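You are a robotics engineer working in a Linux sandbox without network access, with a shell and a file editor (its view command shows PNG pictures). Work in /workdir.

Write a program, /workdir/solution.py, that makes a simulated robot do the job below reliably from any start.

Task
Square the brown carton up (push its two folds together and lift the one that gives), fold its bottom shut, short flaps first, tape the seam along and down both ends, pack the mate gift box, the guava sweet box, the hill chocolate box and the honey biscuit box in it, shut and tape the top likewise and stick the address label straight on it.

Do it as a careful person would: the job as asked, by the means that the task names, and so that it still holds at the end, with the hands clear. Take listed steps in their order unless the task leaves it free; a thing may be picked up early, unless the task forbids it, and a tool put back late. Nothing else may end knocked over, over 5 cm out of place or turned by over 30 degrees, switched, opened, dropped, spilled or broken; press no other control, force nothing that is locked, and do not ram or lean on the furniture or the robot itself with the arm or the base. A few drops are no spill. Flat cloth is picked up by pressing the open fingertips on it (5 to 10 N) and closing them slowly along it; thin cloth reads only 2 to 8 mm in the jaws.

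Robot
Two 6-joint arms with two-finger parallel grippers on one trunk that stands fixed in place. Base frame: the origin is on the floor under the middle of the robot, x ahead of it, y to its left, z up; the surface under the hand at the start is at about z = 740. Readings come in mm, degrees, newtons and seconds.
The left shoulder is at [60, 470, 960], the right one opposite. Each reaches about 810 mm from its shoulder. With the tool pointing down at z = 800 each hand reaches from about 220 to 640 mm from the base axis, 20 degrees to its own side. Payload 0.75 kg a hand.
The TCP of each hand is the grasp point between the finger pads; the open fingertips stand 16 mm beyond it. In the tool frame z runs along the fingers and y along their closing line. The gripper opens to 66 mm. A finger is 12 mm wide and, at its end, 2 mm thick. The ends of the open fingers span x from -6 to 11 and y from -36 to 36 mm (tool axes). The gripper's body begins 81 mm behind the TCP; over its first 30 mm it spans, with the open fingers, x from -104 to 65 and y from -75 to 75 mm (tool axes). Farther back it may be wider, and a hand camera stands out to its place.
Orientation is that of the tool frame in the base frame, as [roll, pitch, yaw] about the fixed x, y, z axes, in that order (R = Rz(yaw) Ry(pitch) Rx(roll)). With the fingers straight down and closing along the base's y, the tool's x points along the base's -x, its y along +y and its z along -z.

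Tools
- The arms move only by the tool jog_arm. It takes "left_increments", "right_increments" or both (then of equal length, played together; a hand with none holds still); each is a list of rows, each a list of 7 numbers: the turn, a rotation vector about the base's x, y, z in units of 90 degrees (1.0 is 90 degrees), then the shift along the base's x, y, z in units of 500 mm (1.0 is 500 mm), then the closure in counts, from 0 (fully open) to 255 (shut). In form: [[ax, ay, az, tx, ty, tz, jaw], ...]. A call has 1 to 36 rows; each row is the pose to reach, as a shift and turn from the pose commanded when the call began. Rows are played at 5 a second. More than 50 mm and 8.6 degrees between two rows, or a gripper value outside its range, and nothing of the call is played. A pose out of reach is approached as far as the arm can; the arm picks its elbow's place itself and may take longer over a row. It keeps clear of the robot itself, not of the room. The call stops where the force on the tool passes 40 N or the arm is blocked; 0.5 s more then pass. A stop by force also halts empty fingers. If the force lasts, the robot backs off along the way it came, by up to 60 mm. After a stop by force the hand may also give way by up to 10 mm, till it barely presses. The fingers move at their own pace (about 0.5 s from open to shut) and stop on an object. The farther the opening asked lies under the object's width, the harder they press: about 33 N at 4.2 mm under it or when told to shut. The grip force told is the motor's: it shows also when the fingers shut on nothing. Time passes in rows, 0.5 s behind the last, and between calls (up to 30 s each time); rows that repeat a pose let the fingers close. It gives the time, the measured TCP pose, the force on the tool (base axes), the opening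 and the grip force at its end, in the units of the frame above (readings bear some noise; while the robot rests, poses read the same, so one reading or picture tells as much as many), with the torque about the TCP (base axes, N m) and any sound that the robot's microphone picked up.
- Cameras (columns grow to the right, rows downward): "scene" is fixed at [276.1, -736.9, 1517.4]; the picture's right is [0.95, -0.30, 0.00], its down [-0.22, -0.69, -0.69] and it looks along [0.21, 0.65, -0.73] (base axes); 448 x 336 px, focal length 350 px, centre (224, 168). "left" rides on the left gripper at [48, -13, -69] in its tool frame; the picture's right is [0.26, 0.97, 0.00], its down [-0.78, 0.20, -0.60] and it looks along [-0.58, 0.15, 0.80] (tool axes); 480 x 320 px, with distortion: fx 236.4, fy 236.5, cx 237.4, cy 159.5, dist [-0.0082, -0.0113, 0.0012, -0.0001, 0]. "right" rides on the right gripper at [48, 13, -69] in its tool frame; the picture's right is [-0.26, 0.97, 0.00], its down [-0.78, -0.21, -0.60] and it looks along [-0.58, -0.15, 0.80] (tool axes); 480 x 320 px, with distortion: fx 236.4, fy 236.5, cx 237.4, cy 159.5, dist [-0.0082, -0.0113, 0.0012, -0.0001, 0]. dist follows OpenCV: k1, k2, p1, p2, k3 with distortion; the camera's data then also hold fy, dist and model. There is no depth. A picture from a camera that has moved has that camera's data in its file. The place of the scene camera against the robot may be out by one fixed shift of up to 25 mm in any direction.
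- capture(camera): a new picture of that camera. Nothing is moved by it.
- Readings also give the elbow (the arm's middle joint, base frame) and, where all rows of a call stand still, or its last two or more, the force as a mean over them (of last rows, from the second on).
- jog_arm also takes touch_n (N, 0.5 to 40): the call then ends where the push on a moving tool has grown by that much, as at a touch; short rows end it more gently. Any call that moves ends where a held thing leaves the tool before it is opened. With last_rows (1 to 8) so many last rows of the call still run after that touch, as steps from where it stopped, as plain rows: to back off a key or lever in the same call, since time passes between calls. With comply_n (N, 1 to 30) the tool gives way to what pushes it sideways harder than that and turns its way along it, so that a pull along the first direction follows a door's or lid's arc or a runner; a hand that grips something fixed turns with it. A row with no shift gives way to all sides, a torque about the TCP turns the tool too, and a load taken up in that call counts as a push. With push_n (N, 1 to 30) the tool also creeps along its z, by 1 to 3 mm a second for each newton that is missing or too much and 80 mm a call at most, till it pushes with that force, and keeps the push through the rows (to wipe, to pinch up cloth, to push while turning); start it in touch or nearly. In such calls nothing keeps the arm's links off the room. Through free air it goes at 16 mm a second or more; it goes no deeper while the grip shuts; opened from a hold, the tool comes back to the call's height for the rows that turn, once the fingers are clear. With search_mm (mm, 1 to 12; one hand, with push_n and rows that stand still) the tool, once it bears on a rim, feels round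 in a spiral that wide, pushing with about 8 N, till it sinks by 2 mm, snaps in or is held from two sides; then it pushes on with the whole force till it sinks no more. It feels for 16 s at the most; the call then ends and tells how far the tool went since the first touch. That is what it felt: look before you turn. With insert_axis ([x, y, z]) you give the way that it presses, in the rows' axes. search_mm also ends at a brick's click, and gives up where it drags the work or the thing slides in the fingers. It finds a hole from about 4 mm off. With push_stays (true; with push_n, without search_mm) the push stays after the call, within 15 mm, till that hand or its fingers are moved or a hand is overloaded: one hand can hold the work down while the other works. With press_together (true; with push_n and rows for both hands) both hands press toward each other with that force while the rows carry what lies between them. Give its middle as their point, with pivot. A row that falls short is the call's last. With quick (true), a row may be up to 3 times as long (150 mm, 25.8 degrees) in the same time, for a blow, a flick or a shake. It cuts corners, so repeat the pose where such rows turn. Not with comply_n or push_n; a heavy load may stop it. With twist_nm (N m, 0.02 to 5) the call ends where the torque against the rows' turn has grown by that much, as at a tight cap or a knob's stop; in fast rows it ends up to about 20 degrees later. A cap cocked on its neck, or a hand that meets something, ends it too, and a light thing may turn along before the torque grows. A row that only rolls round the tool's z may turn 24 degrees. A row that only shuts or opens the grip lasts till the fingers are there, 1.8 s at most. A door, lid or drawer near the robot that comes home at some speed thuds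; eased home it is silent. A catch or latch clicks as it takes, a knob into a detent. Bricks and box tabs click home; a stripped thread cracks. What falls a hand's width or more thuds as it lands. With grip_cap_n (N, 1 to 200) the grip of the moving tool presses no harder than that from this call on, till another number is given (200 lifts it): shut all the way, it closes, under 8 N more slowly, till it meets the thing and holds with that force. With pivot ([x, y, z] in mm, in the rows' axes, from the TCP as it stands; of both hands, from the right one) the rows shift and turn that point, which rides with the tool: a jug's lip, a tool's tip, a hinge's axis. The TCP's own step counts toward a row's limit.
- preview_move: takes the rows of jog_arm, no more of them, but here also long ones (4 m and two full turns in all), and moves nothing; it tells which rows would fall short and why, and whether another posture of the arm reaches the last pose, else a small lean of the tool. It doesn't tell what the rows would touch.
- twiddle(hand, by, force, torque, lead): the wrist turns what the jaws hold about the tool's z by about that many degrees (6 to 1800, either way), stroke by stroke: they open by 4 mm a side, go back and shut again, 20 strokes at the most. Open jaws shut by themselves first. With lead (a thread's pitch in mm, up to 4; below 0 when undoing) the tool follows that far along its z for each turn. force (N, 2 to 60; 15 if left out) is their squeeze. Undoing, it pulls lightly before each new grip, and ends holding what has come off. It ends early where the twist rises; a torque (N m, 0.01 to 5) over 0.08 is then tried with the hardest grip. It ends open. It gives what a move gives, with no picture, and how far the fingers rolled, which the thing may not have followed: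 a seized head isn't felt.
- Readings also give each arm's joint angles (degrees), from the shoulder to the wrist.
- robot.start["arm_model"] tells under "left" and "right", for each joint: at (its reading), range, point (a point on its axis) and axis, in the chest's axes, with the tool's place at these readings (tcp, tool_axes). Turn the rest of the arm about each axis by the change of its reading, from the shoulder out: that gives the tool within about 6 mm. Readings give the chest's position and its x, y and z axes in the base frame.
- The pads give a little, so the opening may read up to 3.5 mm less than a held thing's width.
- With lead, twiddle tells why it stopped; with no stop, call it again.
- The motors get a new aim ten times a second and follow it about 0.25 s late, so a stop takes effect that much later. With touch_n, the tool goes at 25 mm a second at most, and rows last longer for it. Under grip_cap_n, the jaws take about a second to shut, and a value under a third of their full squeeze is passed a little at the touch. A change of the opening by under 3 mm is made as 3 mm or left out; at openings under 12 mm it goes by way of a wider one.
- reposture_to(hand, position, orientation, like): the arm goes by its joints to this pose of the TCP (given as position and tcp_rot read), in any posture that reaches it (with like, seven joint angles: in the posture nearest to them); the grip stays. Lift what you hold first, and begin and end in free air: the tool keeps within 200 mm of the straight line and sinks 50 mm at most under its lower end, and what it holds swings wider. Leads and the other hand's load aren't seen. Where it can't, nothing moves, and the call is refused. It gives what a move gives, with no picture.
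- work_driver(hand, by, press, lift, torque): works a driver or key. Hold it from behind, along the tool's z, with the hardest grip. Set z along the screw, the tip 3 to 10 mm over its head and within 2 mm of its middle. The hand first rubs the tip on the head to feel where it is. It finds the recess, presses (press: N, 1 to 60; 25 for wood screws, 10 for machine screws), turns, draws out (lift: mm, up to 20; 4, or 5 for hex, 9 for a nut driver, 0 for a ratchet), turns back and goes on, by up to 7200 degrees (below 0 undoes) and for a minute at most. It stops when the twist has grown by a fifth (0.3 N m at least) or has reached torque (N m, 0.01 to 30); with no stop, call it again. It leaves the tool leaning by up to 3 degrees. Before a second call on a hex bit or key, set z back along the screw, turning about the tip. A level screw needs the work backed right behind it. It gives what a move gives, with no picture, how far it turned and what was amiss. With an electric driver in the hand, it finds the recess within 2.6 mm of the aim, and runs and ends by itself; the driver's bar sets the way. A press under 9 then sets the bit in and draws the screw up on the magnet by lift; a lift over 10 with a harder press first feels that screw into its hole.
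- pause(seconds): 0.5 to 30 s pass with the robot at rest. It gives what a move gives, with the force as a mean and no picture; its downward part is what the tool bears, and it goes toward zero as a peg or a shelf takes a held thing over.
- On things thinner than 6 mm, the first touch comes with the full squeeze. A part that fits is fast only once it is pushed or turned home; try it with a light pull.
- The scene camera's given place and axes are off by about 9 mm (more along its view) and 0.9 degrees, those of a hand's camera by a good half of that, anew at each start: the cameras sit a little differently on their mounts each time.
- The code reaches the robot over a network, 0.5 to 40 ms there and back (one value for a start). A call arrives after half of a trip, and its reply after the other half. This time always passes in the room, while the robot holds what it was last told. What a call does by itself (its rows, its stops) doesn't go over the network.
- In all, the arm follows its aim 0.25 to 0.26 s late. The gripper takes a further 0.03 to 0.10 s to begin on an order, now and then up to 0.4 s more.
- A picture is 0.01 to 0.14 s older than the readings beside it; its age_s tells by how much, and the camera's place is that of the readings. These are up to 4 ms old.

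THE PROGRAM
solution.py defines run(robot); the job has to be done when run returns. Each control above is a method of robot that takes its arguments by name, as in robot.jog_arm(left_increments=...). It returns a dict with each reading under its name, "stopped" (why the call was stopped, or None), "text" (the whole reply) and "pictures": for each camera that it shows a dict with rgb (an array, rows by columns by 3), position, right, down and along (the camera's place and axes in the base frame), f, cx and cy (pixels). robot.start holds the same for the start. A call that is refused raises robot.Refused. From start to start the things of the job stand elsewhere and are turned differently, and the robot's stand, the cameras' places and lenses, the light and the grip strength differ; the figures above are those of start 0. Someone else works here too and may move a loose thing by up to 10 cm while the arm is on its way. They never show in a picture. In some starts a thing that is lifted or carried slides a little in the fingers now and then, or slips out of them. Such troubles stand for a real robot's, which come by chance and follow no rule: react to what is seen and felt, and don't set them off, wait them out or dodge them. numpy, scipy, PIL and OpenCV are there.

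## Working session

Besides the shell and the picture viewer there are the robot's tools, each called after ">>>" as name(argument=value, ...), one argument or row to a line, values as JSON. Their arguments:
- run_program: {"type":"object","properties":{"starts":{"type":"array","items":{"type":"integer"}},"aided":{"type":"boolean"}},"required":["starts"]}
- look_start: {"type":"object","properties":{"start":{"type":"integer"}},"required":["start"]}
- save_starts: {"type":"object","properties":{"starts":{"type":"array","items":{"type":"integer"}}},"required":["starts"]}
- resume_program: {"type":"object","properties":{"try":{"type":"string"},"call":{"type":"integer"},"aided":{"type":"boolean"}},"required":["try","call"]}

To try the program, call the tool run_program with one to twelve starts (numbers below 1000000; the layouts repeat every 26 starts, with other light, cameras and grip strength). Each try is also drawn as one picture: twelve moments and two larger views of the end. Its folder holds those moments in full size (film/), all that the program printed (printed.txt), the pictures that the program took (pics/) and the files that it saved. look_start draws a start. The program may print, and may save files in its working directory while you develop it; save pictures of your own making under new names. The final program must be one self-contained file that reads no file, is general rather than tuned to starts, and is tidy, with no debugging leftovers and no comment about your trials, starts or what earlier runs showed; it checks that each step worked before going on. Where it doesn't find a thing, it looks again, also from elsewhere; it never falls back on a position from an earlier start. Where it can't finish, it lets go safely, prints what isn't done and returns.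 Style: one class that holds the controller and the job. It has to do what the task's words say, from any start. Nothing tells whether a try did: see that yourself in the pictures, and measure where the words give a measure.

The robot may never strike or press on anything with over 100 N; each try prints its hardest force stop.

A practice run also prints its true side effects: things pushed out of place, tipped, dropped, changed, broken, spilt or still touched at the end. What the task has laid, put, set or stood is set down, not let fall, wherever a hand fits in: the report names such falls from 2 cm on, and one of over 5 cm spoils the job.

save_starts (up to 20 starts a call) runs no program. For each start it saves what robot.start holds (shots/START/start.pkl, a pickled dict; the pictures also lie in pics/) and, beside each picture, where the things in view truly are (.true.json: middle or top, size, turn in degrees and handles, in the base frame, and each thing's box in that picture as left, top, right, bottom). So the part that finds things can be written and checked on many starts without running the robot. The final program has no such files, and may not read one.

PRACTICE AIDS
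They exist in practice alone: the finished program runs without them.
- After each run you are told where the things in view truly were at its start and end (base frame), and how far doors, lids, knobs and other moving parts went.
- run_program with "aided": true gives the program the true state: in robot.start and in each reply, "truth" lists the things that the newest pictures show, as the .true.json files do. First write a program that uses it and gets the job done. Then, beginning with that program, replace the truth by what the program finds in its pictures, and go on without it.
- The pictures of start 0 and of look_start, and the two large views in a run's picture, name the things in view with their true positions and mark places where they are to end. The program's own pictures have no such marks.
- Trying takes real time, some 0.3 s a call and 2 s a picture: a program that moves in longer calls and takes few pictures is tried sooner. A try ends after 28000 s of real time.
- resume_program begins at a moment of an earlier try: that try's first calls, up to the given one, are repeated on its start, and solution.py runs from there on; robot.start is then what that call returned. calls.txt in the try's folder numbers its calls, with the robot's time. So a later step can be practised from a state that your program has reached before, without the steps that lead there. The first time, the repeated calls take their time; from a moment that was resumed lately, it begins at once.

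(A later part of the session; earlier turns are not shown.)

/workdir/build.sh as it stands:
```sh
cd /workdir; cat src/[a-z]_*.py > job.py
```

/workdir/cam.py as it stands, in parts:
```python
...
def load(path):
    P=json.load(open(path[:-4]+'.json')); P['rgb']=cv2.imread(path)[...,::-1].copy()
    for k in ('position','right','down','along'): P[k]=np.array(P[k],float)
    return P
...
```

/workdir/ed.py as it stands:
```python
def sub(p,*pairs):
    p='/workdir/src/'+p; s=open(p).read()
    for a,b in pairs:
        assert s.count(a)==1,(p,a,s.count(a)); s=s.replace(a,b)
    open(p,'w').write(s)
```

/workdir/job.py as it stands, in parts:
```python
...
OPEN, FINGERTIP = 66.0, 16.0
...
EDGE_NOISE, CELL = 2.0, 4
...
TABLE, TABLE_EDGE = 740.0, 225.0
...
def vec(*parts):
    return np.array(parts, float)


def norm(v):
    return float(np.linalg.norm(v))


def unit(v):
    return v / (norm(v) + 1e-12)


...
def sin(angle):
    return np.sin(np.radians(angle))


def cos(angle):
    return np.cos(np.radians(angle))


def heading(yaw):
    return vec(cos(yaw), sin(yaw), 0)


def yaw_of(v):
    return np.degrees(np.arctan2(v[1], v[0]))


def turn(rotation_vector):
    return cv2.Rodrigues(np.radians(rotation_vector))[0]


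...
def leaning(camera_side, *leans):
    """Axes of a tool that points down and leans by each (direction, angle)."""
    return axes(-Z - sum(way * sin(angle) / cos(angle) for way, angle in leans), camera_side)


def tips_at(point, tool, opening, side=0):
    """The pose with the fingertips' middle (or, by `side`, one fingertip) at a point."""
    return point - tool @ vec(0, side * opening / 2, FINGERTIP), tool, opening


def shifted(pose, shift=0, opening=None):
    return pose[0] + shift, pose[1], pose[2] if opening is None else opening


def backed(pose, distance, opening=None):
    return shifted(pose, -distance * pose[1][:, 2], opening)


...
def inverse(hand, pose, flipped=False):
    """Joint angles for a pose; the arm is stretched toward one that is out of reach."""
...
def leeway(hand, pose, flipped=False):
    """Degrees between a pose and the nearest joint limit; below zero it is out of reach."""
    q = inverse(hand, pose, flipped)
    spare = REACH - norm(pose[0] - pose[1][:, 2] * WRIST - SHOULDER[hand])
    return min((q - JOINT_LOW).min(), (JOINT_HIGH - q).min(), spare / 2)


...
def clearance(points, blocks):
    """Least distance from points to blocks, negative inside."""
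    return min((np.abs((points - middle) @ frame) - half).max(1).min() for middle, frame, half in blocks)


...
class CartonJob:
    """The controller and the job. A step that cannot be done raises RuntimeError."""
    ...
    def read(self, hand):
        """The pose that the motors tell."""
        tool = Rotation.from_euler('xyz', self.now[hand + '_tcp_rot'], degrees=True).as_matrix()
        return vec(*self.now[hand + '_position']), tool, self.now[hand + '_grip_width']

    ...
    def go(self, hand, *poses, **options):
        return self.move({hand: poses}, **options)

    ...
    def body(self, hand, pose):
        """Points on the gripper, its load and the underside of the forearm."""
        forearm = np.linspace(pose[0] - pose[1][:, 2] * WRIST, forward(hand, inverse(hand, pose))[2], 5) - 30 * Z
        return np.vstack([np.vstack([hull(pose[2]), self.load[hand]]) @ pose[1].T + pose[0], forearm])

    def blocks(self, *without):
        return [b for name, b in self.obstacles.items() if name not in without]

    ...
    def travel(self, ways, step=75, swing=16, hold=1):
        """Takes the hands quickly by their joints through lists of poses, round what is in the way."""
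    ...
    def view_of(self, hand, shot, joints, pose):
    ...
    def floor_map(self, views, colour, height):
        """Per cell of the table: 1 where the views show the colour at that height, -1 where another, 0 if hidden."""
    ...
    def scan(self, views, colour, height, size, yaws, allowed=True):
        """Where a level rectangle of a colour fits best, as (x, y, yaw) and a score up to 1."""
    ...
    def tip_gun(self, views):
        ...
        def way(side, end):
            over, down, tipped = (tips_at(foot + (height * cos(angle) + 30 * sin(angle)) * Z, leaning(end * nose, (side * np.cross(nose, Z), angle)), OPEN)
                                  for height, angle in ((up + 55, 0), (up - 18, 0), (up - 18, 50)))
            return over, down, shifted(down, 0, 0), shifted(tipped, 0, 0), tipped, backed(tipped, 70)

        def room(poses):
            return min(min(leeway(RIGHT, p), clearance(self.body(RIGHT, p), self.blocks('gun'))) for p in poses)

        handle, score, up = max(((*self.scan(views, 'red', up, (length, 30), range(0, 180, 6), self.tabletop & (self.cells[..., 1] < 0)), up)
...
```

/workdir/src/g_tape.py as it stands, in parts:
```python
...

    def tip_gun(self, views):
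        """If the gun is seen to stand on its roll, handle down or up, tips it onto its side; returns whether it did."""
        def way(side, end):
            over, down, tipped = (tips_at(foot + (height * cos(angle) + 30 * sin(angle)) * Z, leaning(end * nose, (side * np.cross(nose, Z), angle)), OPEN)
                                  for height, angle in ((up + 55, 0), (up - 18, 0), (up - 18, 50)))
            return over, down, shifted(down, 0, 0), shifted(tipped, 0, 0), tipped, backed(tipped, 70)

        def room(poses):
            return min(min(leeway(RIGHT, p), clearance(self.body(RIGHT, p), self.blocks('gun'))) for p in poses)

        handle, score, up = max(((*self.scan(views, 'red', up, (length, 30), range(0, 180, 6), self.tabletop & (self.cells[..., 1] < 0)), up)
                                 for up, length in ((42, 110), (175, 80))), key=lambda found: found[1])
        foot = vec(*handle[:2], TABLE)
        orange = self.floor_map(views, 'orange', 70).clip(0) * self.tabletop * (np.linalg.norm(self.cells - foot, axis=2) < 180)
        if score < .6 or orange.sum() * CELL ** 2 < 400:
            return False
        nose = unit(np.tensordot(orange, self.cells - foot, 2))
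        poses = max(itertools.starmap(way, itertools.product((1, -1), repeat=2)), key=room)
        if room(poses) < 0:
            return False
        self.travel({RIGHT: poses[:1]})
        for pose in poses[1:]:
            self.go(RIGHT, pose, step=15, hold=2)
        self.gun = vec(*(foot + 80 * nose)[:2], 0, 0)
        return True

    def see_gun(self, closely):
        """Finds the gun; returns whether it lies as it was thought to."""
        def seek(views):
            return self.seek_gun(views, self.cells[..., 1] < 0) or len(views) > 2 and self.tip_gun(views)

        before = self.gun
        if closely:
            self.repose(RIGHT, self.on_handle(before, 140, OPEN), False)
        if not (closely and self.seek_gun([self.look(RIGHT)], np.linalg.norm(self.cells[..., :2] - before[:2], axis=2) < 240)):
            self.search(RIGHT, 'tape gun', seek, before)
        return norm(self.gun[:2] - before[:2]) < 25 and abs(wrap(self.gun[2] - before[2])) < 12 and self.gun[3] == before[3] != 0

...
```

```bash
cd /workdir; awk '/^#206/{p=1} p' runs/116_start53/log.txt | sed -E 's/front \[[^r]*(red|$)/\1/; s/back wall.*red/red/; s/T front.*red/T red/' | cut -c1-420 | head -16; sed -n 205,216p runs/116_start53/calls.txt | cut -c1-200; grep -n -E '^ *2(0[5-9]|1[0-5])' runs/116_start53/calls.txt | cut -c1-200
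```

```text
#206 t316 take_gun:1535>see_gun:1471>search:851>seek:1465>tip_gun:1458 rows 3 | r tips [ 391.6 -588.6  769.2] lag [-3.3  0.7 -5.2] F [ 0.7 -0.6  3. ] w 33.8 q [-19  21 121  -1  37 112] 
      T red [446.0, -526.0, 789.0] 48.0 90 
#211 t321 take_gun:1535>see_gun:1471>search:851>seek:1465>tip_gun:1458 rows 10 | r tips [ 391.7 -592.   777.1] lag [-7.8  8.  -3. ] F [ 5.6 -2.1 -4.6] w 33.8 q [-13  14 138 -62  12 176] 
      T red [439.0, -524.0, 795.0] 57.0 113 
#212 t323 take_gun:1535>see_gun:1471>search:851>seek:1465>tip_gun:1458 rows 3 | r tips [ 391.9 -591.7  778.5] lag [-8.   7.7 -4.4] F [ 4.3 -1.9 -3.2] w 65.7 q [-13  14 138 -61  12 175] 
      T red [459.0, -541.0, 789.0] 44.0 90 
#213 t324 take_gun:1535>see_gun:1471>search:851>seek:1465>tip_gun:1458 rows 7 | r tips [ 356.7 -555.9  826.9] lag [-12.5   7.8  -7.8] F [ 4.5 -1.  -3. ] w 65.7 q [ -6  -2 145 -42  19 161] 
      T red [459.0, -541.0, 789.0] 44.0 90 
#215 t326 take_gun:1535>see_gun:1471>search:849>repose:544>travel:532 rows 17 | r tips [ 386.8 -587.7  890.5] lag [-0.  0. -0.] F [ 0.5  0.6 -3.8] w 65.7 q [-12 -10 140 -35  21 175] ['right hand out of reach, approached as far as the arm can: row 1 (row 1: joint 6 at its end (1 is at the shoulder); short by 21.0 mm and 14.0 degrees)']
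      T red [459.0, -541.0, 789.0] 44.0 90 
FAILED at call 215                                                  ~~~~~~~~~~^^
  File "/workdir/job.py", line 1535, in take_gun
    if not self.see_gun(handy):
           ~~~~~~~~~~~~^^^^^^^
  File "/workdir/job.py", line 1471, in see_gun
    self.search(RIGHT, 'tape gun', seek, before)
205 315.0 s jog_arm
206 316.5 s jog_arm
207 318.1 s jog_arm
208 318.8 s jog_arm
209 319.6 s jog_arm
210 320.4 s jog_arm
211 321.3 s jog_arm
212 322.6 s jog_arm
213 324.5 s jog_arm
214 325.5 s jog_arm
215 326.2 s jog_arm
216 326.3 s capture
205:205 315.0 s jog_arm
206:206 316.5 s jog_arm
207:207 318.1 s jog_arm
208:208 318.8 s jog_arm
209:209 319.6 s jog_arm
210:210 320.4 s jog_arm
211:211 321.3 s jog_arm
212:212 322.6 s jog_arm
213:213 324.5 s jog_arm
214:214 325.5 s jog_arm
215:215 326.2 s jog_arm
```

```bash
cd /workdir; cat > /tmp/e1.py <<'E'
from ed import sub
sub('g_tape.py',
('''            over, down, tipped = (tips_at(foot + (height * cos(angle) + 30 * sin(angle)) * Z, leaning(end * nose, (side * np.cross(nose, Z), angle)), OPEN)
                                  for height, angle in ((up + 55, 0), (up - 18, 0), (up - 18, 50)))
            return over, down, shifted(down, 0, 0), shifted(tipped, 0, 0), tipped, backed(tipped, 70)
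''','''            rolled = [tips_at(foot + ((up - 18) * cos(angle) + 32 * sin(angle)) * Z, turn(nose * side * angle) @ leaning(end * nose), 0)
                      for angle in (0, 20, 40, 60)]
            return [backed(rolled[0], 70, OPEN), backed(rolled[0], 0, OPEN), *rolled, backed(rolled[-1], 0, OPEN), backed(rolled[-1], 70, OPEN)]
'''),
('''            return min(min(leeway(RIGHT, p), clearance(self.body(RIGHT, p), self.blocks('gun'))) for p in poses)
''','''            return min(min(leeway(RIGHT, p), inverse(RIGHT, p)[4] - 15, clearance(self.body(RIGHT, p), self.blocks('gun'))) for p in poses)
'''))
E
PYTHONPATH=. python3 /tmp/e1.py; sh build.sh; cat > t_up2.py <<'E'
import pickle
from job import *
j=CartonJob.__new__(CartonJob); j.__dict__.update(pickle.load(open('/workdir/runs/106_start53/ck06.pkl','rb'))[1]); j.obstacles.pop('gun')
rng=np.random.default_rng(0)
for up in (42,175):
    out=[]
    for _ in range(150):
        nose=heading(rng.uniform(-30,120)); foot=vec(rng.uniform(320,520),rng.uniform(-640,-450),TABLE)-nose*(90 if up<100 else 50)
        def way(side,end):
            rolled = [tips_at(foot + ((up - 18) * cos(angle) + 32 * sin(angle)) * Z, turn(nose * side * angle) @ leaning(end * nose), 0) for angle in (0, 20, 40, 60)]
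            return [backed(rolled[0], 70, OPEN), backed(rolled[0], 0, OPEN), *rolled, backed(rolled[-1], 0, OPEN), backed(rolled[-1], 70, OPEN)]
        out.append(max(min(min(leeway(RIGHT, p), inverse(RIGHT, p)[4] - 15, clearance(j.body(RIGHT, p), j.blocks('gun'))) for p in way(s,e)) for s in (1,-1) for e in (1,-1)))
    print(up,np.mean(np.array(out)>0),np.percentile(out,[5,25,50]))
E
python3 t_up2.py
```

```text
42 0.8466666666666667 [-3.78329895  3.47632424  9.40192379]
175 0.8533333333333334 [-8.44168076  8.76090764 22.22620521]
```

>>> resume_program(
  try="106_start53",
  call=184,
  aided=true,
)

```text
start 53: the program ran to its end; ended at 398 s after 71 calls; force stops 0; side effects: none; picture: runs/117_start53/film.png
truly, at the start (base frame, mm): brown carton middle [329.0, -183.0, 742.0], turned -99.0 degrees; mate gift box middle [477.0, 21.0, 760.0], turned -14.0 degrees; brown carton inside top [284.0, -176.0, 828.0], turned -99.0 degrees; guava sweet box middle [274.0, 159.0, 757.0], turned 28.0 degrees; hill chocolate box middle [513.0, 188.0, 753.0], turned 13.0 degrees; honey biscuit box middle [391.0, 173.0, 760.0], turned -62.0 degrees; address label middle [603.0, 21.0, 815.0], turned -103.0 degrees; brown carton left wall middle [334.0, -148.0, 749.0], turned to 2.0 degrees (shut 90.0, open 0.0); brown carton left top flap middle [423.0, -162.0, 749.0], turned to 0.0 degrees (shut 90.0, open 0.0); brown carton front top flap middle [421.0, -197.0, 742.0], turned to 0.0 degrees (shut 90.0, open 0.0); brown carton left bottom flap middle [245.0, -134.0, 749.0], turned to 0.0 degrees (shut 90.0, open 0.0); brown carton front bottom flap middle [236.0, -169.0, 742.0], turned to 0.0 degrees (shut 90.0, open 0.0); brown carton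 back wall middle [303.0, -351.0, 752.0], turned to 178.0 degrees (shut 90.0, open 0.0); brown carton back top flap middle [396.0, -365.0, 752.0], turned to 0.0 degrees (shut 90.0, open 0.0); brown carton back bottom flap middle [210.0, -336.0, 752.0], turned to 0.0 degrees (shut 90.0, open 0.0); brown carton right wall middle [297.0, -386.0, 745.0], turned to 2.0 degrees (shut 90.0, open 0.0)
truly, at the end (base frame, mm): brown carton middle [397.0, -10.0, 876.0], turned 159.0 degrees; mate gift box middle [333.0, 303.0, 760.0], turned -120.0 degrees; brown carton inside top [365.0, -91.0, 921.0], turned 159.0 degrees; guava sweet box middle [274.0, 159.0, 757.0], turned 28.0 degrees; hill chocolate box middle [508.0, 170.0, 753.0], turned 90.0 degrees; honey biscuit box middle [404.0, 213.0, 760.0], turned -89.0 degrees; address label middle [603.0, 21.0, 815.0], turned -103.0 degrees; red tape gun middle [478.0, -493.0, 827.0], turned 85.0 degrees; brown carton back wall middle [334.0, -172.0, 876.0], turned to 89.7 degrees (shut 90.0, open 0.0); brown carton back bottom flap middle [350.0, -132.0, 929.0], turned to 87.7 degrees (shut 90.0, open 0.0); brown carton front bottom flap middle [381.0, -50.0, 929.0], turned to 87.6 degrees (shut 90.0, open 0.0); brown carton right bottom flap middle [293.0, -62.0, 924.0], turned to 89.6 degrees (shut 90.0, open 0.0); brown carton right wall middle [252.0, -47.0, 876.0], turned to 90.3 degrees (shut 90.0, open 0.0); brown carton back top flap middle [335.0, -172.0, 783.0], turned to 0.9 degrees (shut 90.0, open 0.0); brown carton front top flap middle [397.0, -10.0, 783.0], turned to -0.0 degrees (shut 90.0, open 0.0); brown carton left top flap middle [479.0, -136.0, 787.0], turned to 0.0 degrees (shut 90.0, open 0.0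)
truly, parts that move: brown carton left wall turns from 90 (shut) to 0 (open) degrees: 2 at the start, 2 to 90.3 on the way, 90.3 at the end; brown carton left top flap turns from 90 (shut) to 0 (open) degrees: 0 at the start, 0 to 0 on the way, 0 at the end; brown carton front top flap turns from 90 (shut) to 0 (open) degrees: 0 at the start, 0 to 0 on the way, -0 at the end; brown carton left bottom flap turns from 90 (shut) to 0 (open) degrees: 0 at the start, 0 to 89.6 on the way, 89.6 at the end; brown carton front bottom flap turns from 90 (shut) to 0 (open) degrees: 0 at the start, 0 to 87.6 on the way, 87.6 at the end; brown carton back wall turns from 90 (shut) to 0 (open) degrees: 178 at the start, 89.7 to 178 on the way, 89.7 at the end; brown carton back top flap turns from 90 (shut) to 0 (open) degrees: 0 at the start, 0 to 0.9 on the way, 0.9 at the end; brown carton back bottom flap turns from 90 (shut) to 0 (open) degrees: 0 at the start, 0 to 87.7 on the way, 87.7 at the end
([526.0, -435.0, 827.0], 45.0, 90)
taken 233
([478.0, -493.0, 827.0], 85.0, 90)
FAILED at call 254 ne 104, in guarded
    try: f(); say('== done: call',j.robot.n)
         ~^^
  File "solution.py", line 18, in f
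    j.gun=vec(x,y,0,0); j.see_carton(j.overview(),(90,90,90,90)); j.take_gun(); say('taken',j.robot.n)
                                                                  ~~~~~~~~~~^^
  File "/workdir/job.py", line 1535, in take_gun
    if not self.see_gun(handy):
           ~~~~~~~~~~~~^^^^^^^
  File "/workdir/job.py", line 1471, in see_gun
    self.search(RIGHT, 'tape gun', seek, before)
    ~~~~~~~~~~~^^^^^^^^^^^^^^^^^^^^^^^^^^^^^^^^^
  File "/workdir/job.py", line 853, in search
    raise RuntimeError(f'the {what} is not to be seen')
RuntimeError: the tape gun is not to be seen
```

```bash
cd /workdir; cat runs/117_start53/log.txt | sed -E 's/front \[[^r]*(red|$)/\1/; s/back wall.*red/red/; s/T front.*red/T red/; s/^(#[0-9]+) .*(tip_gun)/\1 \2/' | grep -A1 -E 'tip_gun|FAIL' | grep -v '^--' | paste - - | cut -c1-200 | head -40
```

```text
#202 tip_gun:1456>travel:532 rows 6 | r tips [ 497.8 -471.9  971.3] lag [-6.1 -0.1 -4.3] F [9.5 0.1 0.9] w 65.7 q [  1  17  81  -2  82 -48] 	      T red [528.0, -433.0, 827.0] 45.0 90 
#203 tip_gun:1458 rows 7 | r tips [ 496.7 -472.2  902.3] lag [-5.   0.2 -5.3] F [ 0.7 -0.1  2.4] w 65.7 q [  1  20  91  -2  70 -47] 	      T red [528.0, -433.0, 827.0] 45.0 90 
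#204 tip_gun:1458 rows 3 | r tips [ 496.3 -473.   901.7] lag [-4.5  1.  -4.7] F [ 0.4 -0.5  3.3] w 33.8 q [  1  20  91  -3  70 -47] 	      T red [529.0, -435.0, 827.0] 49.0 90 
#205 tip_gun:1458 rows 5 | r tips [ 495.  -470.8  901. ] lag [-3.4 -1.1 -2.6] F [ 5.8  1.  -0.5] w 33.8 q [  8  12 105 -21  52 -30] 	      T red [545.0, -448.0, 830.0] 30.0 108 
#206 tip_gun:1458 rows 5 | r tips [ 493.  -474.1  882.9] lag [-1.5  2.  -2.3] F [-0.4  0.6  0.8] w 33.8 q [ 16  12 118 -56  42   6] 	      T red [559.0, -463.0, 824.0] 16.0 128 
#207 tip_gun:1458 rows 5 | r tips [ 493.1 -474.   844.8] lag [-1.5  1.9  1. ] F [0.  0.2 0.1] w 33.8 q [ 24  23 126 -94  51  52] 	      T red [573.0, -470.0, 807.0] 10.0 148 
#208 tip_gun:1458 rows 3 | r tips [ 494.1 -474.1  845.6] lag [-2.5  2.   0.3] F [ 1.6  0.9 -0.6] w 66.0 q [ 24  23 126 -95  51  52] 	      T red [569.0, -466.0, 801.0] 9.0 155 
#209 tip_gun:1458 rows 7 | r tips [ 450.3 -432.5  883.3] lag [-3.5  1.1 -2.3] F [ 4.   1.6 -3.3] w 65.7 q [ 34  14 130 -83  58  48] 	      T red [552.0, -453.0, 767.0] 10.0 176 
FAILED at call 254 ne 104, in guarded	    try: f(); say('== done: call',j.robot.n)
```

```bash
cd /workdir; cat > t_up.py <<'E'
import sys,pickle,glob,types
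from job import *
np.set_printoptions(precision=1,suppress=True)
run,ck,ns=sys.argv[1],sys.argv[2],list(map(int,sys.argv[3:]))
R='/workdir/runs/%s_start%s/'%tuple(run.split('_'))
j=CartonJob.__new__(CartonJob); j.__dict__.update(pickle.load(open('/workdir/runs/'+ck+'.pkl','rb'))[1]); j.obstacles.pop('gun')
views=[]
for n in ns:
    v=pickle.load(open(R+'v%03d.pkl'%n,'rb')); views.append(j.view_of(v['hand'],v['shot'],v['joints'],v['pose']))
    g=v['truth'].get('red tape gun')
    c=[(*j.scan(views,'red',up,(l,30),range(0,180,6),j.tabletop&(j.cells[...,1]<0)),up) for up,l in ((42,110),(175,80))]
    handle,s,up=max(c,key=lambda c:c[1])
    foot=vec(*handle[:2],TABLE); rays=j.cells-foot
    w=j.floor_map(views,'orange',70).clip(0)*j.tabletop*(np.linalg.norm(rays,axis=2)<180)
    nose=unit(np.tensordot(w,rays,2))
    def way(side,end):
        rolled = [tips_at(foot + ((up - 18) * cos(angle) + 32 * sin(angle)) * Z, turn(nose * side * angle) @ leaning(end * nose), 0) for angle in (0, 20, 40, 60)]
        return [backed(rolled[0], 70, OPEN), backed(rolled[0], 0, OPEN), *rolled, backed(rolled[-1], 0, OPEN), backed(rolled[-1], 70, OPEN)]
    print(n,g and (g['handles'],g['yaw']),'handle',handle,['%.2f'%k[1] for k in c],'yaw %.0f area %.0f'%(yaw_of(nose),w.sum()*16),[np.min([(leeway(RIGHT, p), inverse(RIGHT, p)[4] - 15, clearance(j.body(RIGHT, p), j.blocks('gun'))) for p in way(s,e)],0).round() for s in (1,-1) for e in (1,-1)])
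E
python3 t_up.py 117_53 106_start53/ck06 244 246 248 250 252 254;  python3 t_up.py 106_53 106_start53/ck11 366 368 370; python3 t_up.py 111_53 106_start53/ck06 244 246 248
```

```text
244 ([[474.0, -542.0, 908.0]], 85.0) handle [ 476. -560.   90.] ['0.63', '0.85'] yaw 87 area 2715 [array([-41.,  53.,  76.]), array([-41.,  53.,  76.]), array([18., -4., 51.]), array([18., -4., 51.])]
246 ([[474.0, -542.0, 908.0]], 85.0) handle [ 476. -560.   90.] ['0.62', '0.85'] yaw 87 area 2472 [array([-41.,  53.,  76.]), array([-41.,  53.,  76.]), array([18., -4., 51.]), array([18., -4., 51.])]
248 ([[474.0, -542.0, 908.0]], 85.0) handle [ 476. -536.   90.] ['0.35', '0.87'] yaw 87 area 2730 [array([-39.,  52.,  76.]), array([-39.,  52.,  76.]), array([ 9., -7., 51.]), array([ 9., -7., 51.])]
250 ([[474.0, -542.0, 908.0]], 85.0) handle [ 476. -536.   90.] ['0.45', '0.86'] yaw 87 area 2758 [array([-39.,  52.,  76.]), array([-39.,  52.,  76.]), array([ 9., -7., 51.]), array([ 9., -7., 51.])]
252 ([[474.0, -542.0, 908.0]], 85.0) handle [ 476. -536.   90.] ['0.39', '0.85'] yaw 87 area 2153 [array([-39.,  52.,  76.]), array([-39.,  52.,  76.]), array([ 9., -7., 51.]), array([ 9., -7., 51.])]
254 ([[474.0, -542.0, 908.0]], 85.0) handle [ 476. -540.   90.] ['0.31', '0.81'] yaw 88 area 1062 [array([-39.,  52.,  76.]), array([-39.,  52.,  76.]), array([12., -6., 52.]), array([12., -6., 52.])]
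366 ([[336.0, -668.0, 772.0]], 76.0) handle [ 340. -660.   72.] ['0.90', '0.58'] yaw 125 area 5588 [array([23., 22.,  9.]), array([16., 22.,  9.]), array([35., 21.,  9.]), array([15., 21.,  5.])]
368 ([[336.0, -668.0, 772.0]], 76.0) handle [ 336. -664.   72.] ['0.86', '0.43'] yaw 145 area 4836 [array([30., 21.,  9.]), array([-5., 21.,  9.]), array([30., 21.,  9.]), array([-5., 21.,  9.])]
370 ([[336.0, -668.0, 772.0]], 76.0) handle [ 340. -660.   72.] ['0.88', '0.37'] yaw 149 area 4513 [array([31., 22.,  9.]), array([-1., 22.,  9.]), array([29., 22.,  9.]), array([-1., 22.,  9.])]
244 ([[343.0, -518.0, 772.0]], 106.0) handle [ 340. -508.  102.] ['0.91', '0.62'] yaw 106 area 1644 [array([12., 16.,  9.]), array([12., 16.,  9.]), array([ 10.,  -3., -25.]), array([ -2.,  -3., -34.])]
246 ([[343.0, -518.0, 772.0]], 106.0) handle [ 340. -508.  102.] ['0.90', '0.60'] yaw 107 area 932 [array([13., 16.,  9.]), array([13., 16.,  9.]), array([ 10.,  -2., -24.]), array([ -3.,  -2., -35.])]
248 ([[343.0, -518.0, 772.0]], 106.0) handle [ 340. -508.  102.] ['0.91', '0.40'] yaw 107 area 902 [array([13., 16.,  9.]), array([13., 16.,  9.]), array([ 11.,  -2., -24.]), array([ -3.,  -2., -35.])]
```

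```bash
cd /workdir; python3 - <<'E'
s=open('src/g_tape.py').read()
a=s.index('    def tip_gun'); b=s.index('    def see_gun')
s=s[:a]+'''    def tip_gun(self, views):
        """If the gun is seen to stand on its roll, handle down or up, tips it onto its side; returns whether it did."""
        def way(side, end, lean):
            rolled = [tips_at(foot + ((up - 18) * cos(angle) + 32 * sin(angle)) * Z,
                              turn(nose * side * angle) @ leaning(end * nose, (-nose, lean)), 0) for angle in (0, 20, 40, 60)]
            return [backed(rolled[0], 70, OPEN), backed(rolled[0], 0, OPEN), *rolled, backed(rolled[-1], 0, OPEN), backed(rolled[-1], 70, OPEN)]

        def room(poses):
            return min(min(leeway(RIGHT, p), inverse(RIGHT, p)[4] - 15, clearance(self.body(RIGHT, p), self.blocks('gun'))) for p in poses)

        handle, score, up = max(((*self.scan(views, 'red', up, (length, 30), range(0, 180, 6), self.tabletop & (self.cells[..., 1] < 0)), up)
                                 for up, length in ((42, 110), (175, 80))), key=lambda found: found[1])
        foot = vec(*handle[:2], TABLE)
        in_line = (np.abs((self.cells - foot) @ turn(Z * handle[2])) < (180, 55, 1)).all(2)
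        orange = self.floor_map(views, 'orange', 70).clip(0) * self.tabletop * in_line
        if score < .6 or orange.sum() * CELL ** 2 < 400:
            return False
        nose = unit(np.tensordot(orange, self.cells - foot, 2))
        poses = max(itertools.starmap(way, itertools.product((1, -1), (1, -1), (0, 20, 35))), key=room)
        if room(poses) < 0:
            return False
        self.travel({RIGHT: poses[:1]})
        for pose in poses[1:]:
            self.go(RIGHT, pose, step=15, hold=2)
        self.gun = vec(*(foot + 80 * nose)[:2], 0, 0)
        return True

'''+s[b:]
open('src/g_tape.py','w').write(s)
for f in ('t_up.py','t_up2.py'):
    s=open(f).read()
    s=s.replace('def way(side,end)','def way(side,end,lean)').replace('leaning(end * nose)','leaning(end * nose,(-nose,lean))').replace('way(s,e)','way(s,e,l)').replace('for e in (1,-1)','for e in (1,-1) for l in (0,20,35)')
    s=s.replace("(np.linalg.norm(rays,axis=2)<180)","(np.abs(rays @ turn(Z * handle[2])) < (180, 55, 1)).all(2)").replace("w.sum()*16),[np.min(","w.sum()*16),max([np.min(").replace("],0).round() for","]).round() for").replace("for l in (0,20,35)])","for l in (0,20,35)]))")
    open(f,'w').write(s)
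E
sh build.sh; python3 t_up2.py; python3 t_up.py 117_53 106_start53/ck06 244 246 248;  python3 t_up.py 106_53 106_start53/ck11 366 368 370 372; python3 t_up.py 111_53 106_start53/ck06 244 246 248;  python3 t_up.py 114_53 106_start53/ck06 197 199 201
```

```text
42 0.98 [0.90454981 6.73420151 9.40192379]
175 1.0 [12.22586939 22.38905894 29.52219518]
244 ([[474.0, -542.0, 908.0]], 85.0) handle [ 476. -560.   90.] ['0.63', '0.85'] yaw 87 area 2715 31.0
246 ([[474.0, -542.0, 908.0]], 85.0) handle [ 476. -560.   90.] ['0.62', '0.85'] yaw 87 area 2472 31.0
248 ([[474.0, -542.0, 908.0]], 85.0) handle [ 476. -536.   90.] ['0.35', '0.87'] yaw 87 area 2730 34.0
366 ([[336.0, -668.0, 772.0]], 76.0) handle [ 340. -660.   72.] ['0.90', '0.58'] yaw 76 area 3312 7.0
368 ([[336.0, -668.0, 772.0]], 76.0) handle [ 336. -664.   72.] ['0.86', '0.43'] yaw 75 area 2295 7.0
370 ([[336.0, -668.0, 772.0]], 76.0) handle [ 340. -660.   72.] ['0.88', '0.37'] yaw 77 area 2090 7.0
372 ([[336.0, -668.0, 772.0]], 76.0) handle [ 336. -664.   78.] ['0.89', '0.35'] yaw 78 area 1599 7.0
244 ([[343.0, -518.0, 772.0]], 106.0) handle [ 340. -508.  102.] ['0.91', '0.62'] yaw 106 area 1675 9.0
246 ([[343.0, -518.0, 772.0]], 106.0) handle [ 340. -508.  102.] ['0.90', '0.60'] yaw 107 area 932 9.0
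248 ([[343.0, -518.0, 772.0]], 106.0) handle [ 340. -508.  102.] ['0.91', '0.40'] yaw 107 area 902 9.0
197 ([[515.0, -489.0, 908.0]], 47.0) handle [ 516. -496.   66.] ['0.68', '0.84'] yaw 65 area 1281 14.0
199 ([[515.0, -489.0, 908.0]], 47.0) handle [ 516. -492.   72.] ['0.58', '0.79'] yaw 58 area 2049 14.0
201 ([[515.0, -489.0, 908.0]], 47.0) handle [ 516. -488.   72.] ['0.32', '0.72'] yaw 57 area 2009 15.0
```

>>> resume_program(
  try="106_start53",
  call=184,
  aided=true,
)

```text
start 53: the program ran to its end; ended at 685 s after 239 calls; force stops 0; side effects: none; picture: runs/118_start53/film.png
truly, at the start (base frame, mm): brown carton middle [329.0, -183.0, 742.0], turned -99.0 degrees; mate gift box middle [477.0, 21.0, 760.0], turned -14.0 degrees; brown carton inside top [284.0, -176.0, 828.0], turned -99.0 degrees; guava sweet box middle [274.0, 159.0, 757.0], turned 28.0 degrees; hill chocolate box middle [513.0, 188.0, 753.0], turned 13.0 degrees; honey biscuit box middle [391.0, 173.0, 760.0], turned -62.0 degrees; address label middle [603.0, 21.0, 815.0], turned -103.0 degrees; brown carton left wall middle [334.0, -148.0, 749.0], turned to 2.0 degrees (shut 90.0, open 0.0); brown carton left top flap middle [423.0, -162.0, 749.0], turned to 0.0 degrees (shut 90.0, open 0.0); brown carton front top flap middle [421.0, -197.0, 742.0], turned to 0.0 degrees (shut 90.0, open 0.0); brown carton left bottom flap middle [245.0, -134.0, 749.0], turned to 0.0 degrees (shut 90.0, open 0.0); brown carton front bottom flap middle [236.0, -169.0, 742.0], turned to 0.0 degrees (shut 90.0, open 0.0); brown carton back wall middle [303.0, -351.0, 752.0], turned to 178.0 degrees (shut 90.0, open 0.0); brown carton back top flap middle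 [396.0, -365.0, 752.0], turned to 0.0 degrees (shut 90.0, open 0.0); brown carton back bottom flap middle [210.0, -336.0, 752.0], turned to 0.0 degrees (shut 90.0, open 0.0); brown carton right wall middle [297.0, -386.0, 745.0], turned to 2.0 degrees (shut 90.0, open 0.0)
truly, at the end (base frame, mm): brown carton middle [397.0, -10.0, 876.0], turned 159.0 degrees; mate gift box middle [333.0, 303.0, 760.0], turned -120.0 degrees; brown carton inside top [365.0, -91.0, 921.0], turned 159.0 degrees; guava sweet box middle [274.0, 159.0, 757.0], turned 28.0 degrees; hill chocolate box middle [508.0, 170.0, 753.0], turned 90.0 degrees; honey biscuit box middle [404.0, 213.0, 760.0], turned -89.0 degrees; address label middle [603.0, 21.0, 815.0], turned -103.0 degrees; red tape gun middle [496.0, -627.0, 769.0], turned 3.0 degrees; brown carton front bottom flap middle [381.0, -50.0, 929.0], turned to 87.6 degrees (shut 90.0, open 0.0); brown carton right bottom flap middle [293.0, -62.0, 924.0], turned to 89.6 degrees (shut 90.0, open 0.0); brown carton right wall middle [252.0, -47.0, 876.0], turned to 90.3 degrees (shut 90.0, open 0.0); brown carton back bottom flap middle [350.0, -132.0, 929.0], turned to 87.7 degrees (shut 90.0, open 0.0); brown carton left bottom flap middle [439.0, -120.0, 924.0], turned to 89.6 degrees (shut 90.0, open 0.0); brown carton front top flap middle [397.0, -10.0, 783.0], turned to -0.0 degrees (shut 90.0, open 0.0); brown carton right top flap middle [252.0, -47.0, 787.0], turned to -0.0 degrees (shut 90.0, open 0.0); brown carton left wall middle [479.0, -136.0, 876.0], turned to 90.3 degrees (shut 90.0, open 0.0)
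truly, parts that move: brown carton left wall turns from 90 (shut) to 0 (open) degrees: 2 at the start, 2 to 90.3 on the way, 90.3 at the end; brown carton left top flap turns from 90 (shut) to 0 (open) degrees: 0 at the start, 0 to 0 on the way, 0 at the end; brown carton front top flap turns from 90 (shut) to 0 (open) degrees: 0 at the start, 0 to 0 on the way, -0 at the end; brown carton left bottom flap turns from 90 (shut) to 0 (open) degrees: 0 at the start, 0 to 89.6 on the way, 89.6 at the end; brown carton front bottom flap turns from 90 (shut) to 0 (open) degrees: 0 at the start, 0 to 87.6 on the way, 87.6 at the end; brown carton back wall turns from 90 (shut) to 0 (open) degrees: 178 at the start, 89.7 to 178 on the way, 89.7 at the end; brown carton back top flap turns from 90 (shut) to 0 (open) degrees: 0 at the start, 0 to 0.9 on the way, 0.9 at the end; brown carton back bottom flap turns from 90 (shut) to 0 (open) degrees: 0 at the start, 0 to 87.7 on the way, 87.7 at the end
([519.0, -463.0, 827.0], 63.0, 90)
taken 233
([444.0, -511.0, 953.0], 71.0, 101)
taken 273
([532.0, -404.0, 826.0], 51.0, 90)
taken 306
([457.0, -509.0, 953.0], 63.0, 100)
taken 371
([530.0, -432.0, 827.0], 50.0, 90)
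taken 417
== done: call 423
```

```bash
cd /workdir; cat runs/118_start53/log.txt | sed -E 's/front \[[^r]*(red|$)/\1/; s/back wall.*red/red/; s/T front.*red/T red/; s/^(#[0-9]+) .*(tip_gun)/\1 \2/' | grep -A1 -E 'tip_gun|FAIL' | grep -v '^--' | paste - - | sed -E 's/lag.*w /w /' | cut -c1-160 | head -40
```

```text
#202 tip_gun:1457>travel:532 rows 7 | r tips [ 487.6 -549.2  958.5] w 65.7 q [-26  17  92  34  78  74] 	      T red [519.0, -463.0, 827.0] 63.0 90 
#203 tip_gun:1459 rows 7 | r tips [ 500.2 -511.   901.5] w 65.7 q [-21  21  99  37  66  72] 	      T red [519.0, -463.0, 827.0] 63.0 90 
#204 tip_gun:1459 rows 3 | r tips [ 499.9 -510.5  900.4] w 34.4 q [-21  21  99  37  66  72] 	      T red [521.0, -464.0, 827.0] 66.0 90 
#205 tip_gun:1459 rows 5 | r tips [ 498.4 -509.3  898.7] w 33.8 q [-21  13 114  50  48  49] 	      T red [538.0, -466.0, 830.0] 51.0 108 
#206 tip_gun:1459 rows 5 | r tips [ 496.7 -509.6  880.5] w 33.8 q [-21  11 128  85  36   2] 	      T red [557.0, -475.0, 823.0] 35.0 129 
#207 tip_gun:1459 rows 5 | r tips [ 496.4 -509.8  844.3] w 33.8 q [-21  22 138 127  51 -53] 	      T red [572.0, -478.0, 807.0] 29.0 148 
#208 tip_gun:1459 rows 3 | r tips [ 497.9 -510.1  847.5] w 66.0 q [-21  22 138 127  52 -54] 	      T red [568.0, -475.0, 801.0] 28.0 154 
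#209 tip_gun:1459 rows 7 | r tips [ 438.6 -528.1  877. ] w 65.7 q [-32  12 147 116  54 -50] 	      T red [549.0, -489.0, 768.0] 40.0 174 
#289 tip_gun:1457>travel:532 rows 8 | r tips [ 490.1 -468.3  959.3] w 66.0 q [-15   7 106  37  60  91] 	      T red [537.0, -398.0, 827.0] 51.0 90 
#290 tip_gun:1459 rows 7 | r tips [ 509.5 -434.5  900.6] w 66.0 q [ -9  14 108  42  50  88] 	      T red [537.0, -398.0, 827.0] 51.0 90 
#291 tip_gun:1459 rows 3 | r tips [ 510.1 -434.1  900.2] w 34.4 q [ -9  14 109  42  49  87] 	      T red [536.0, -398.0, 827.0] 52.0 90 
#292 tip_gun:1459 rows 5 | r tips [ 510.7 -434.7  901.1] w 34.7 q [-12  24  95  40  70  99] 	      T red [522.0, -388.0, 830.0] 70.0 76 
#293 tip_gun:1459 rows 5 | r tips [ 513.  -437.7  885.1] w 34.7 q [-15  37  82  44  87 109] 	      T red [508.0, -378.0, 825.0] 85.0 56 
#294 tip_gun:1459 rows 5 | r tips [ 512.8 -436.3  849.8] w 34.4 q [-16  52  69  48 101 119] 	      T red [495.0, -365.0, 808.0] 94.0 34 
#295 tip_gun:1459 rows 3 | r tips [ 512.7 -436.5  849.9] w 66.0 q [-16  52  69  48 101 119] 	      T red [499.0, -368.0, 802.0] 95.0 28 
#296 tip_gun:1459 rows 7 | r tips [ 531.1 -497.   878. ] w 66.0 q [-21  58  52  48 112 125] 	      T red [502.0, -381.0, 769.0] 86.0 0 
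#324 tip_gun:1457>travel:532 rows 6 | r tips [ 549.  -358.8  840.3] w 65.4 q [14 37 75 -2 69  7] 	      T red [463.0, -367.0, 789.0] -177.0 90 
#325 tip_gun:1459 rows 7 | r tips [ 548.8 -359.3  770. ] w 65.4 q [14 43 78 -2 59  7] 	      T red [463.0, -367.0, 789.0] -177.0 90 
#326 tip_gun:1459 rows 3 | r tips [ 548.8 -359.3  769.6] w 33.8 q [14 43 78 -2 59  7] 	      T red [463.0, -365.0, 789.0] -175.0 90 
#327 tip_gun:1459 rows 5 | r tips [ 550.4 -366.1  777.6] w 33.8 q [  5  43  79  21  61 -13] 	      T red [465.0, -380.0, 795.0] -167.0 110 
#328 tip_gun:1459 rows 5 | r tips [ 551.3 -364.5  781.1] w 33.8 q [ -2  48  76  40  70 -30] 	      T red [467.0, -385.0, 794.0] -160.0 130 
#329 tip_gun:1459 rows 5 | r tips [ 550.4 -364.5  779.6] w 33.8 q [ -8  57  71  54  82 -40] 	      T red [466.0, -389.0, 787.0] -156.0 150 
#330 tip_gun:1459 rows 3 | r tips [ 550.3 -364.7  779.3] w 65.7 q [ -8  57  71  54  82 -40] 	      T red [468.0, -413.0, 770.0] -143.0 179 
#331 tip_gun:1459 rows 7 | r tips [ 554.7 -424.   816.8] w 66.0 q [-14  56  66  51  91 -37] 	      T red [467.0, -442.0, 787.0] -162.0 165 
#387 tip_gun:1457>travel:532 rows 7 | r tips [ 498.6 -467.8  970.8] w 65.7 q [  1  16  83  -2  80 -57] 	      T red [530.0, -432.0, 827.0] 50.0 90 
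#388 tip_gun:1459 rows 7 | r tips [ 498.7 -466.3  902.6] w 65.7 q [  2  20  92  -2  68 -56] 	      T red [530.0, -432.0, 827.0] 50.0 90 
#389 tip_gun:1459 rows 3 | r tips [ 498.4 -465.9  901.6] w 35.6 q [  2  20  92  -2  68 -56] 	      T red [529.0, -431.0, 827.0] 49.0 90 
#390 tip_gun:1459 rows 5 | r tips [ 496.9 -465.2  900.9] w 34.1 q [  8  11 108 -19  47 -41] 	      T red [542.0, -440.0, 830.0] 37.0 109 
#391 tip_gun:1459 rows 5 | r tips [ 494.8 -467.2  882.5] w 33.8 q [ 15   9 123 -61  32   3] 	      T red [558.0, -453.0, 824.0] 23.0 128 
#392 tip_gun:1459 rows 5 | r tips [ 492.7 -465.6  845.3] w 33.8 q [  22   20  133 -111   46   60] 	      T red [570.0, -453.0, 807.0] 19.0 148 
#393 tip_gun:1459 rows 3 | r tips [ 494.4 -465.9  848. ] w 66.0 q [  22   20  133 -112   46   61] 	      T red [567.0, -450.0, 801.0] 18.0 154 
#394 tip_gun:1459 rows 7 | r tips [ 444.3 -432.8  886. ] w 65.7 q [ 32   9 139 -98  51  54] 	      T red [550.0, -445.0, 767.0] 19.0 176 
```

```bash
cd /workdir; sh build.sh; python3 -m pyflakes job.py 2>/dev/null; cp job.py solution.py; cp job.py job_119.py; rm -rf src_119; cp -r src src_119; grep -n -E 'open\(|import |truth|pickle' solution.py; awk '{ if (length($0)>150) print FILENAME": "FNR": "length($0) }' solution.py; wc -l solution.py
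```

```text
6:import contextlib
7:import itertools
8:import re
9:from types import SimpleNamespace
11:import cv2
12:import numpy as np
13:from scipy.spatial.transform import Rotation
solution.py: 1206: 152
solution.py: 1208: 154
1930 solution.py
```

>>> run_program(
  starts=[71,72,73,74,75,76,77,78,79,80,81,82],
  aided=false,
)

```text
start 71: the program ran to its end; ended at 628 s after 389 calls; force stops 0; side effects: none; picture: runs/119_start71/film.png
truly, at the start (base frame, mm): brown carton middle [408.0, -221.0, 742.0], turned -66.0 degrees; mate gift box middle [266.0, 100.0, 760.0], turned 93.0 degrees; brown carton inside top [367.0, -240.0, 828.0], turned -66.0 degrees; guava sweet box middle [317.0, -18.0, 757.0], turned 32.0 degrees; hill chocolate box middle [373.0, 202.0, 753.0], turned 66.0 degrees; honey biscuit box middle [446.0, -3.0, 760.0], turned -9.0 degrees; address label middle [594.0, -27.0, 815.0], turned -120.0 degrees; brown carton back wall middle [478.0, -376.0, 752.0], turned to 178.0 degrees (shut 90.0, open 0.0); brown carton back bottom flap middle [392.0, -415.0, 752.0], turned to 0.0 degrees (shut 90.0, open 0.0); brown carton back top flap middle [563.0, -337.0, 752.0], turned to 0.0 degrees (shut 90.0, open 0.0); red tape gun middle [467.0, -589.0, 769.0], turned 25.0 degrees; brown carton front bottom flap middle [323.0, -260.0, 742.0], turned to 0.0 degrees (shut 90.0, open 0.0); brown carton left wall middle [394.0, -189.0, 749.0], turned to 2.0 degrees (shut 90.0, open 0.0); brown carton left bottom flap middle [312.0, -226.0, 749.0], turned to 0.0 degrees (shut 90.0, open 0.0); brown carton front top flap middle [494.0, -183.0, 742.0], turned to 0.0 degrees (shut 90.0, open 0.0); brown carton left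 top flap middle [476.0, -152.0, 749.0], turned to 0.0 degrees (shut 90.0, open 0.0)
truly, at the end (base frame, mm): brown carton middle [401.0, 0.0, 792.0], turned -22.0 degrees; address label middle [384.0, -33.0, 845.0], turned -113.0 degrees; brown carton back top flap middle [355.0, -122.0, 843.0], turned to 90.2 degrees (shut 90.0, open 0.0); brown carton back wall middle [338.0, -162.0, 792.0], turned to 91.1 degrees (shut 90.0, open 0.0); brown carton front top flap middle [385.0, -40.0, 843.0], turned to 90.2 degrees (shut 90.0, open 0.0); brown carton right top flap middle [442.0, -112.0, 839.0], turned to 90.0 degrees (shut 90.0, open 0.0); brown carton left top flap middle [297.0, -51.0, 839.0], turned to 90.0 degrees (shut 90.0, open 0.0); brown carton left wall middle [257.0, -35.0, 792.0], turned to 88.9 degrees (shut 90.0, open 0.0); brown carton right wall middle [482.0, -127.0, 792.0], turned to 88.9 degrees (shut 90.0, open 0.0)
truly, parts that move: brown carton back wall turns from 90 (shut) to 0 (open) degrees: 178 at the start, 45 to 178 on the way, 91.1 at the end; brown carton back bottom flap turns from 90 (shut) to 0 (open) degrees: 0 at the start, -3.3 to 90.3 on the way, 90 at the end; brown carton back top flap turns from 90 (shut) to 0 (open) degrees: 0 at the start, -1.1 to 90.3 on the way, 90.2 at the end; brown carton front bottom flap turns from 90 (shut) to 0 (open) degrees: 0 at the start, -3.5 to 90.3 on the way, 90 at the end; brown carton left wall turns from 90 (shut) to 0 (open) degrees: 2 at the start, 2 to 135 on the way, 88.9 at the end; brown carton left bottom flap turns from 90 (shut) to 0 (open) degrees: 0 at the start, 0 to 101.6 on the way, 89.7 at the end; brown carton front top flap turns from 90 (shut) to 0 (open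) degrees: 0 at the start, -0.9 to 90.2 on the way, 90.2 at the end; brown carton left top flap turns from 90 (shut) to 0 (open) degrees: 0 at the start, 0 to 102.2 on the way, 90 at the end
The carton is packed, taped and labelled.

start 72: the program ran to its end; ended at 543 s after 335 calls; force stops 0; side effects: none; picture: runs/119_start72/film.png
truly, at the start (base frame, mm): brown carton middle [426.0, -142.0, 742.0], turned -112.0 degrees; mate gift box middle [349.0, 78.0, 760.0], turned 10.0 degrees; brown carton inside top [385.0, -126.0, 828.0], turned -112.0 degrees; guava sweet box middle [326.0, 238.0, 757.0], turned -137.0 degrees; hill chocolate box middle [516.0, 47.0, 753.0], turned 19.0 degrees; honey biscuit box middle [458.0, 236.0, 760.0], turned -9.0 degrees; address label middle [629.0, 136.0, 815.0], turned -98.0 degrees; brown carton front bottom flap middle [339.0, -107.0, 742.0], turned to 0.0 degrees (shut 90.0, open 0.0); brown carton left bottom flap middle [356.0, -76.0, 749.0], turned to 0.0 degrees (shut 90.0, open 0.0); brown carton back bottom flap middle [276.0, -265.0, 752.0], turned to 0.0 degrees (shut 90.0, open 0.0); brown carton left wall middle [439.0, -110.0, 749.0], turned to 2.0 degrees (shut 90.0, open 0.0); brown carton back wall middle [363.0, -300.0, 752.0], turned to 178.0 degrees (shut 90.0, open 0.0); brown carton left top flap middle [523.0, -143.0, 749.0], turned to 0.0 degrees (shut 90.0, open 0.0); brown carton front top flap middle [513.0, -177.0, 742.0], turned to 0.0 degrees (shut 90.0, open 0.0); label feeder middle [655.0, 132.0, 777.0], turned -98.0 degrees; brown carton back top flap middle [450.0, -335.0, 752.0], turned to 0.0 degrees (shut 90.0, open 0.0)
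truly, at the end (base frame, mm): brown carton middle [423.0, -2.0, 792.0], turned -21.0 degrees; address label middle [409.0, -42.0, 845.0], turned -111.0 degrees; brown carton back top flap middle [381.0, -126.0, 843.0], turned to 90.2 degrees (shut 90.0, open 0.0); brown carton back wall middle [365.0, -166.0, 792.0], turned to 92.2 degrees (shut 90.0, open 0.0); brown carton front top flap middle [407.0, -43.0, 843.0], turned to 90.2 degrees (shut 90.0, open 0.0); brown carton left top flap middle [321.0, -54.0, 839.0], turned to 89.9 degrees (shut 90.0, open 0.0); brown carton right top flap middle [467.0, -115.0, 839.0], turned to 89.9 degrees (shut 90.0, open 0.0); brown carton left wall middle [281.0, -40.0, 792.0], turned to 87.8 degrees (shut 90.0, open 0.0); red tape gun middle [477.0, -510.0, 769.0], turned 7.0 degrees; brown carton right wall middle [507.0, -129.0, 792.0], turned to 87.8 degrees (shut 90.0, open 0.0)
truly, parts that move: brown carton front bottom flap turns from 90 (shut) to 0 (open) degrees: 0 at the start, -6.7 to 90.2 on the way, 90 at the end; brown carton left bottom flap turns from 90 (shut) to 0 (open) degrees: 0 at the start, -0.2 to 101.6 on the way, 89.7 at the end; brown carton back bottom flap turns from 90 (shut) to 0 (open) degrees: 0 at the start, -6.4 to 90.3 on the way, 90 at the end; brown carton left wall turns from 90 (shut) to 0 (open) degrees: 2 at the start, 2 to 135 on the way, 87.8 at the end; brown carton back wall turns from 90 (shut) to 0 (open) degrees: 178 at the start, 45 to 178 on the way, 92.2 at the end; brown carton left top flap turns from 90 (shut) to 0 (open) degrees: 0 at the start, -1.4 to 101.3 on the way, 89.9 at the end; brown carton front top flap turns from 90 (shut) to 0 (open) degrees: 0 at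 the start, -1 to 90.3 on the way, 90.2 at the end; brown carton back top flap turns from 90 (shut) to 0 (open) degrees: 0 at the start, -1.1 to 90.3 on the way, 90.2 at the end
The carton is packed, taped and labelled.

start 73: the program ran to its end; ended at 556 s after 348 calls; force stops 0; side effects: none; picture: runs/119_start73/film.png
truly, at the start (base frame, mm): brown carton middle [349.0, -123.0, 742.0], turned -89.0 degrees; mate gift box middle [322.0, 70.0, 760.0], turned -12.0 degrees; brown carton inside top [304.0, -123.0, 828.0], turned -89.0 degrees; guava sweet box middle [327.0, 191.0, 757.0], turned 104.0 degrees; hill chocolate box middle [450.0, 109.0, 753.0], turned -105.0 degrees; honey biscuit box middle [475.0, 276.0, 760.0], turned -139.0 degrees; address label middle [623.0, 36.0, 815.0], turned -91.0 degrees; brown carton left wall middle [348.0, -88.0, 749.0], turned to 2.0 degrees (shut 90.0, open 0.0); brown carton back wall middle [351.0, -293.0, 752.0], turned to 178.0 degrees (shut 90.0, open 0.0); brown carton front top flap middle [443.0, -121.0, 742.0], turned to 0.0 degrees (shut 90.0, open 0.0); brown carton left top flap middle [438.0, -86.0, 749.0], turned to 0.0 degrees (shut 90.0, open 0.0); brown carton back top flap middle [445.0, -291.0, 752.0], turned to 0.0 degrees (shut 90.0, open 0.0); brown carton front bottom flap middle [255.0, -124.0, 742.0], turned to 0.0 degrees (shut 90.0, open 0.0); brown carton left bottom flap middle [258.0, -89.0, 749.0], turned to 0.0 degrees (shut 90.0, open 0.0); brown carton back bottom flap middle [258.0, -294.0, 752.0], turned to 0.0 degrees (shut 90.0, open 0.0); red tape gun middle [497.0, -491.0, 769.0], turned 20.0 degrees
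truly, at the end (base frame, mm): brown carton middle [403.0, -8.0, 792.0], turned -21.0 degrees; address label middle [389.0, -47.0, 845.0], turned -110.0 degrees; brown carton back top flap middle [362.0, -132.0, 843.0], turned to 90.2 degrees (shut 90.0, open 0.0); brown carton back wall middle [347.0, -172.0, 792.0], turned to 92.3 degrees (shut 90.0, open 0.0); brown carton front top flap middle [388.0, -48.0, 843.0], turned to 90.2 degrees (shut 90.0, open 0.0); brown carton right top flap middle [448.0, -120.0, 839.0], turned to 89.9 degrees (shut 90.0, open 0.0); brown carton left top flap middle [302.0, -60.0, 839.0], turned to 89.9 degrees (shut 90.0, open 0.0); brown carton left wall middle [261.0, -46.0, 792.0], turned to 87.7 degrees (shut 90.0, open 0.0); brown carton right wall middle [489.0, -134.0, 792.0], turned to 87.7 degrees (shut 90.0, open 0.0); red tape gun middle [506.0, -489.0, 769.0], turned 20.0 degrees
truly, parts that move: brown carton left wall turns from 90 (shut) to 0 (open) degrees: 2 at the start, 2 to 135 on the way, 87.7 at the end; brown carton back wall turns from 90 (shut) to 0 (open) degrees: 178 at the start, 45 to 178 on the way, 92.3 at the end; brown carton front top flap turns from 90 (shut) to 0 (open) degrees: 0 at the start, -0.1 to 90.2 on the way, 90.2 at the end; brown carton left top flap turns from 90 (shut) to 0 (open) degrees: 0 at the start, 0 to 101 on the way, 89.9 at the end; brown carton back top flap turns from 90 (shut) to 0 (open) degrees: 0 at the start, -0.5 to 90.3 on the way, 90.2 at the end; brown carton front bottom flap turns from 90 (shut) to 0 (open) degrees: 0 at the start, -2.5 to 90.3 on the way, 90 at the end; brown carton left bottom flap turns from 90 (shut) to 0 (open) degrees: 0 at the start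, 0 to 99.1 on the way, 89.7 at the end; brown carton back bottom flap turns from 90 (shut) to 0 (open) degrees: 0 at the start, -2.8 to 90.3 on the way, 90 at the end
The carton is packed, taped and labelled.

start 74: the program ran to its end; ended at 562 s after 344 calls; force stops 0; side effects: none; picture: runs/119_start74/film.png
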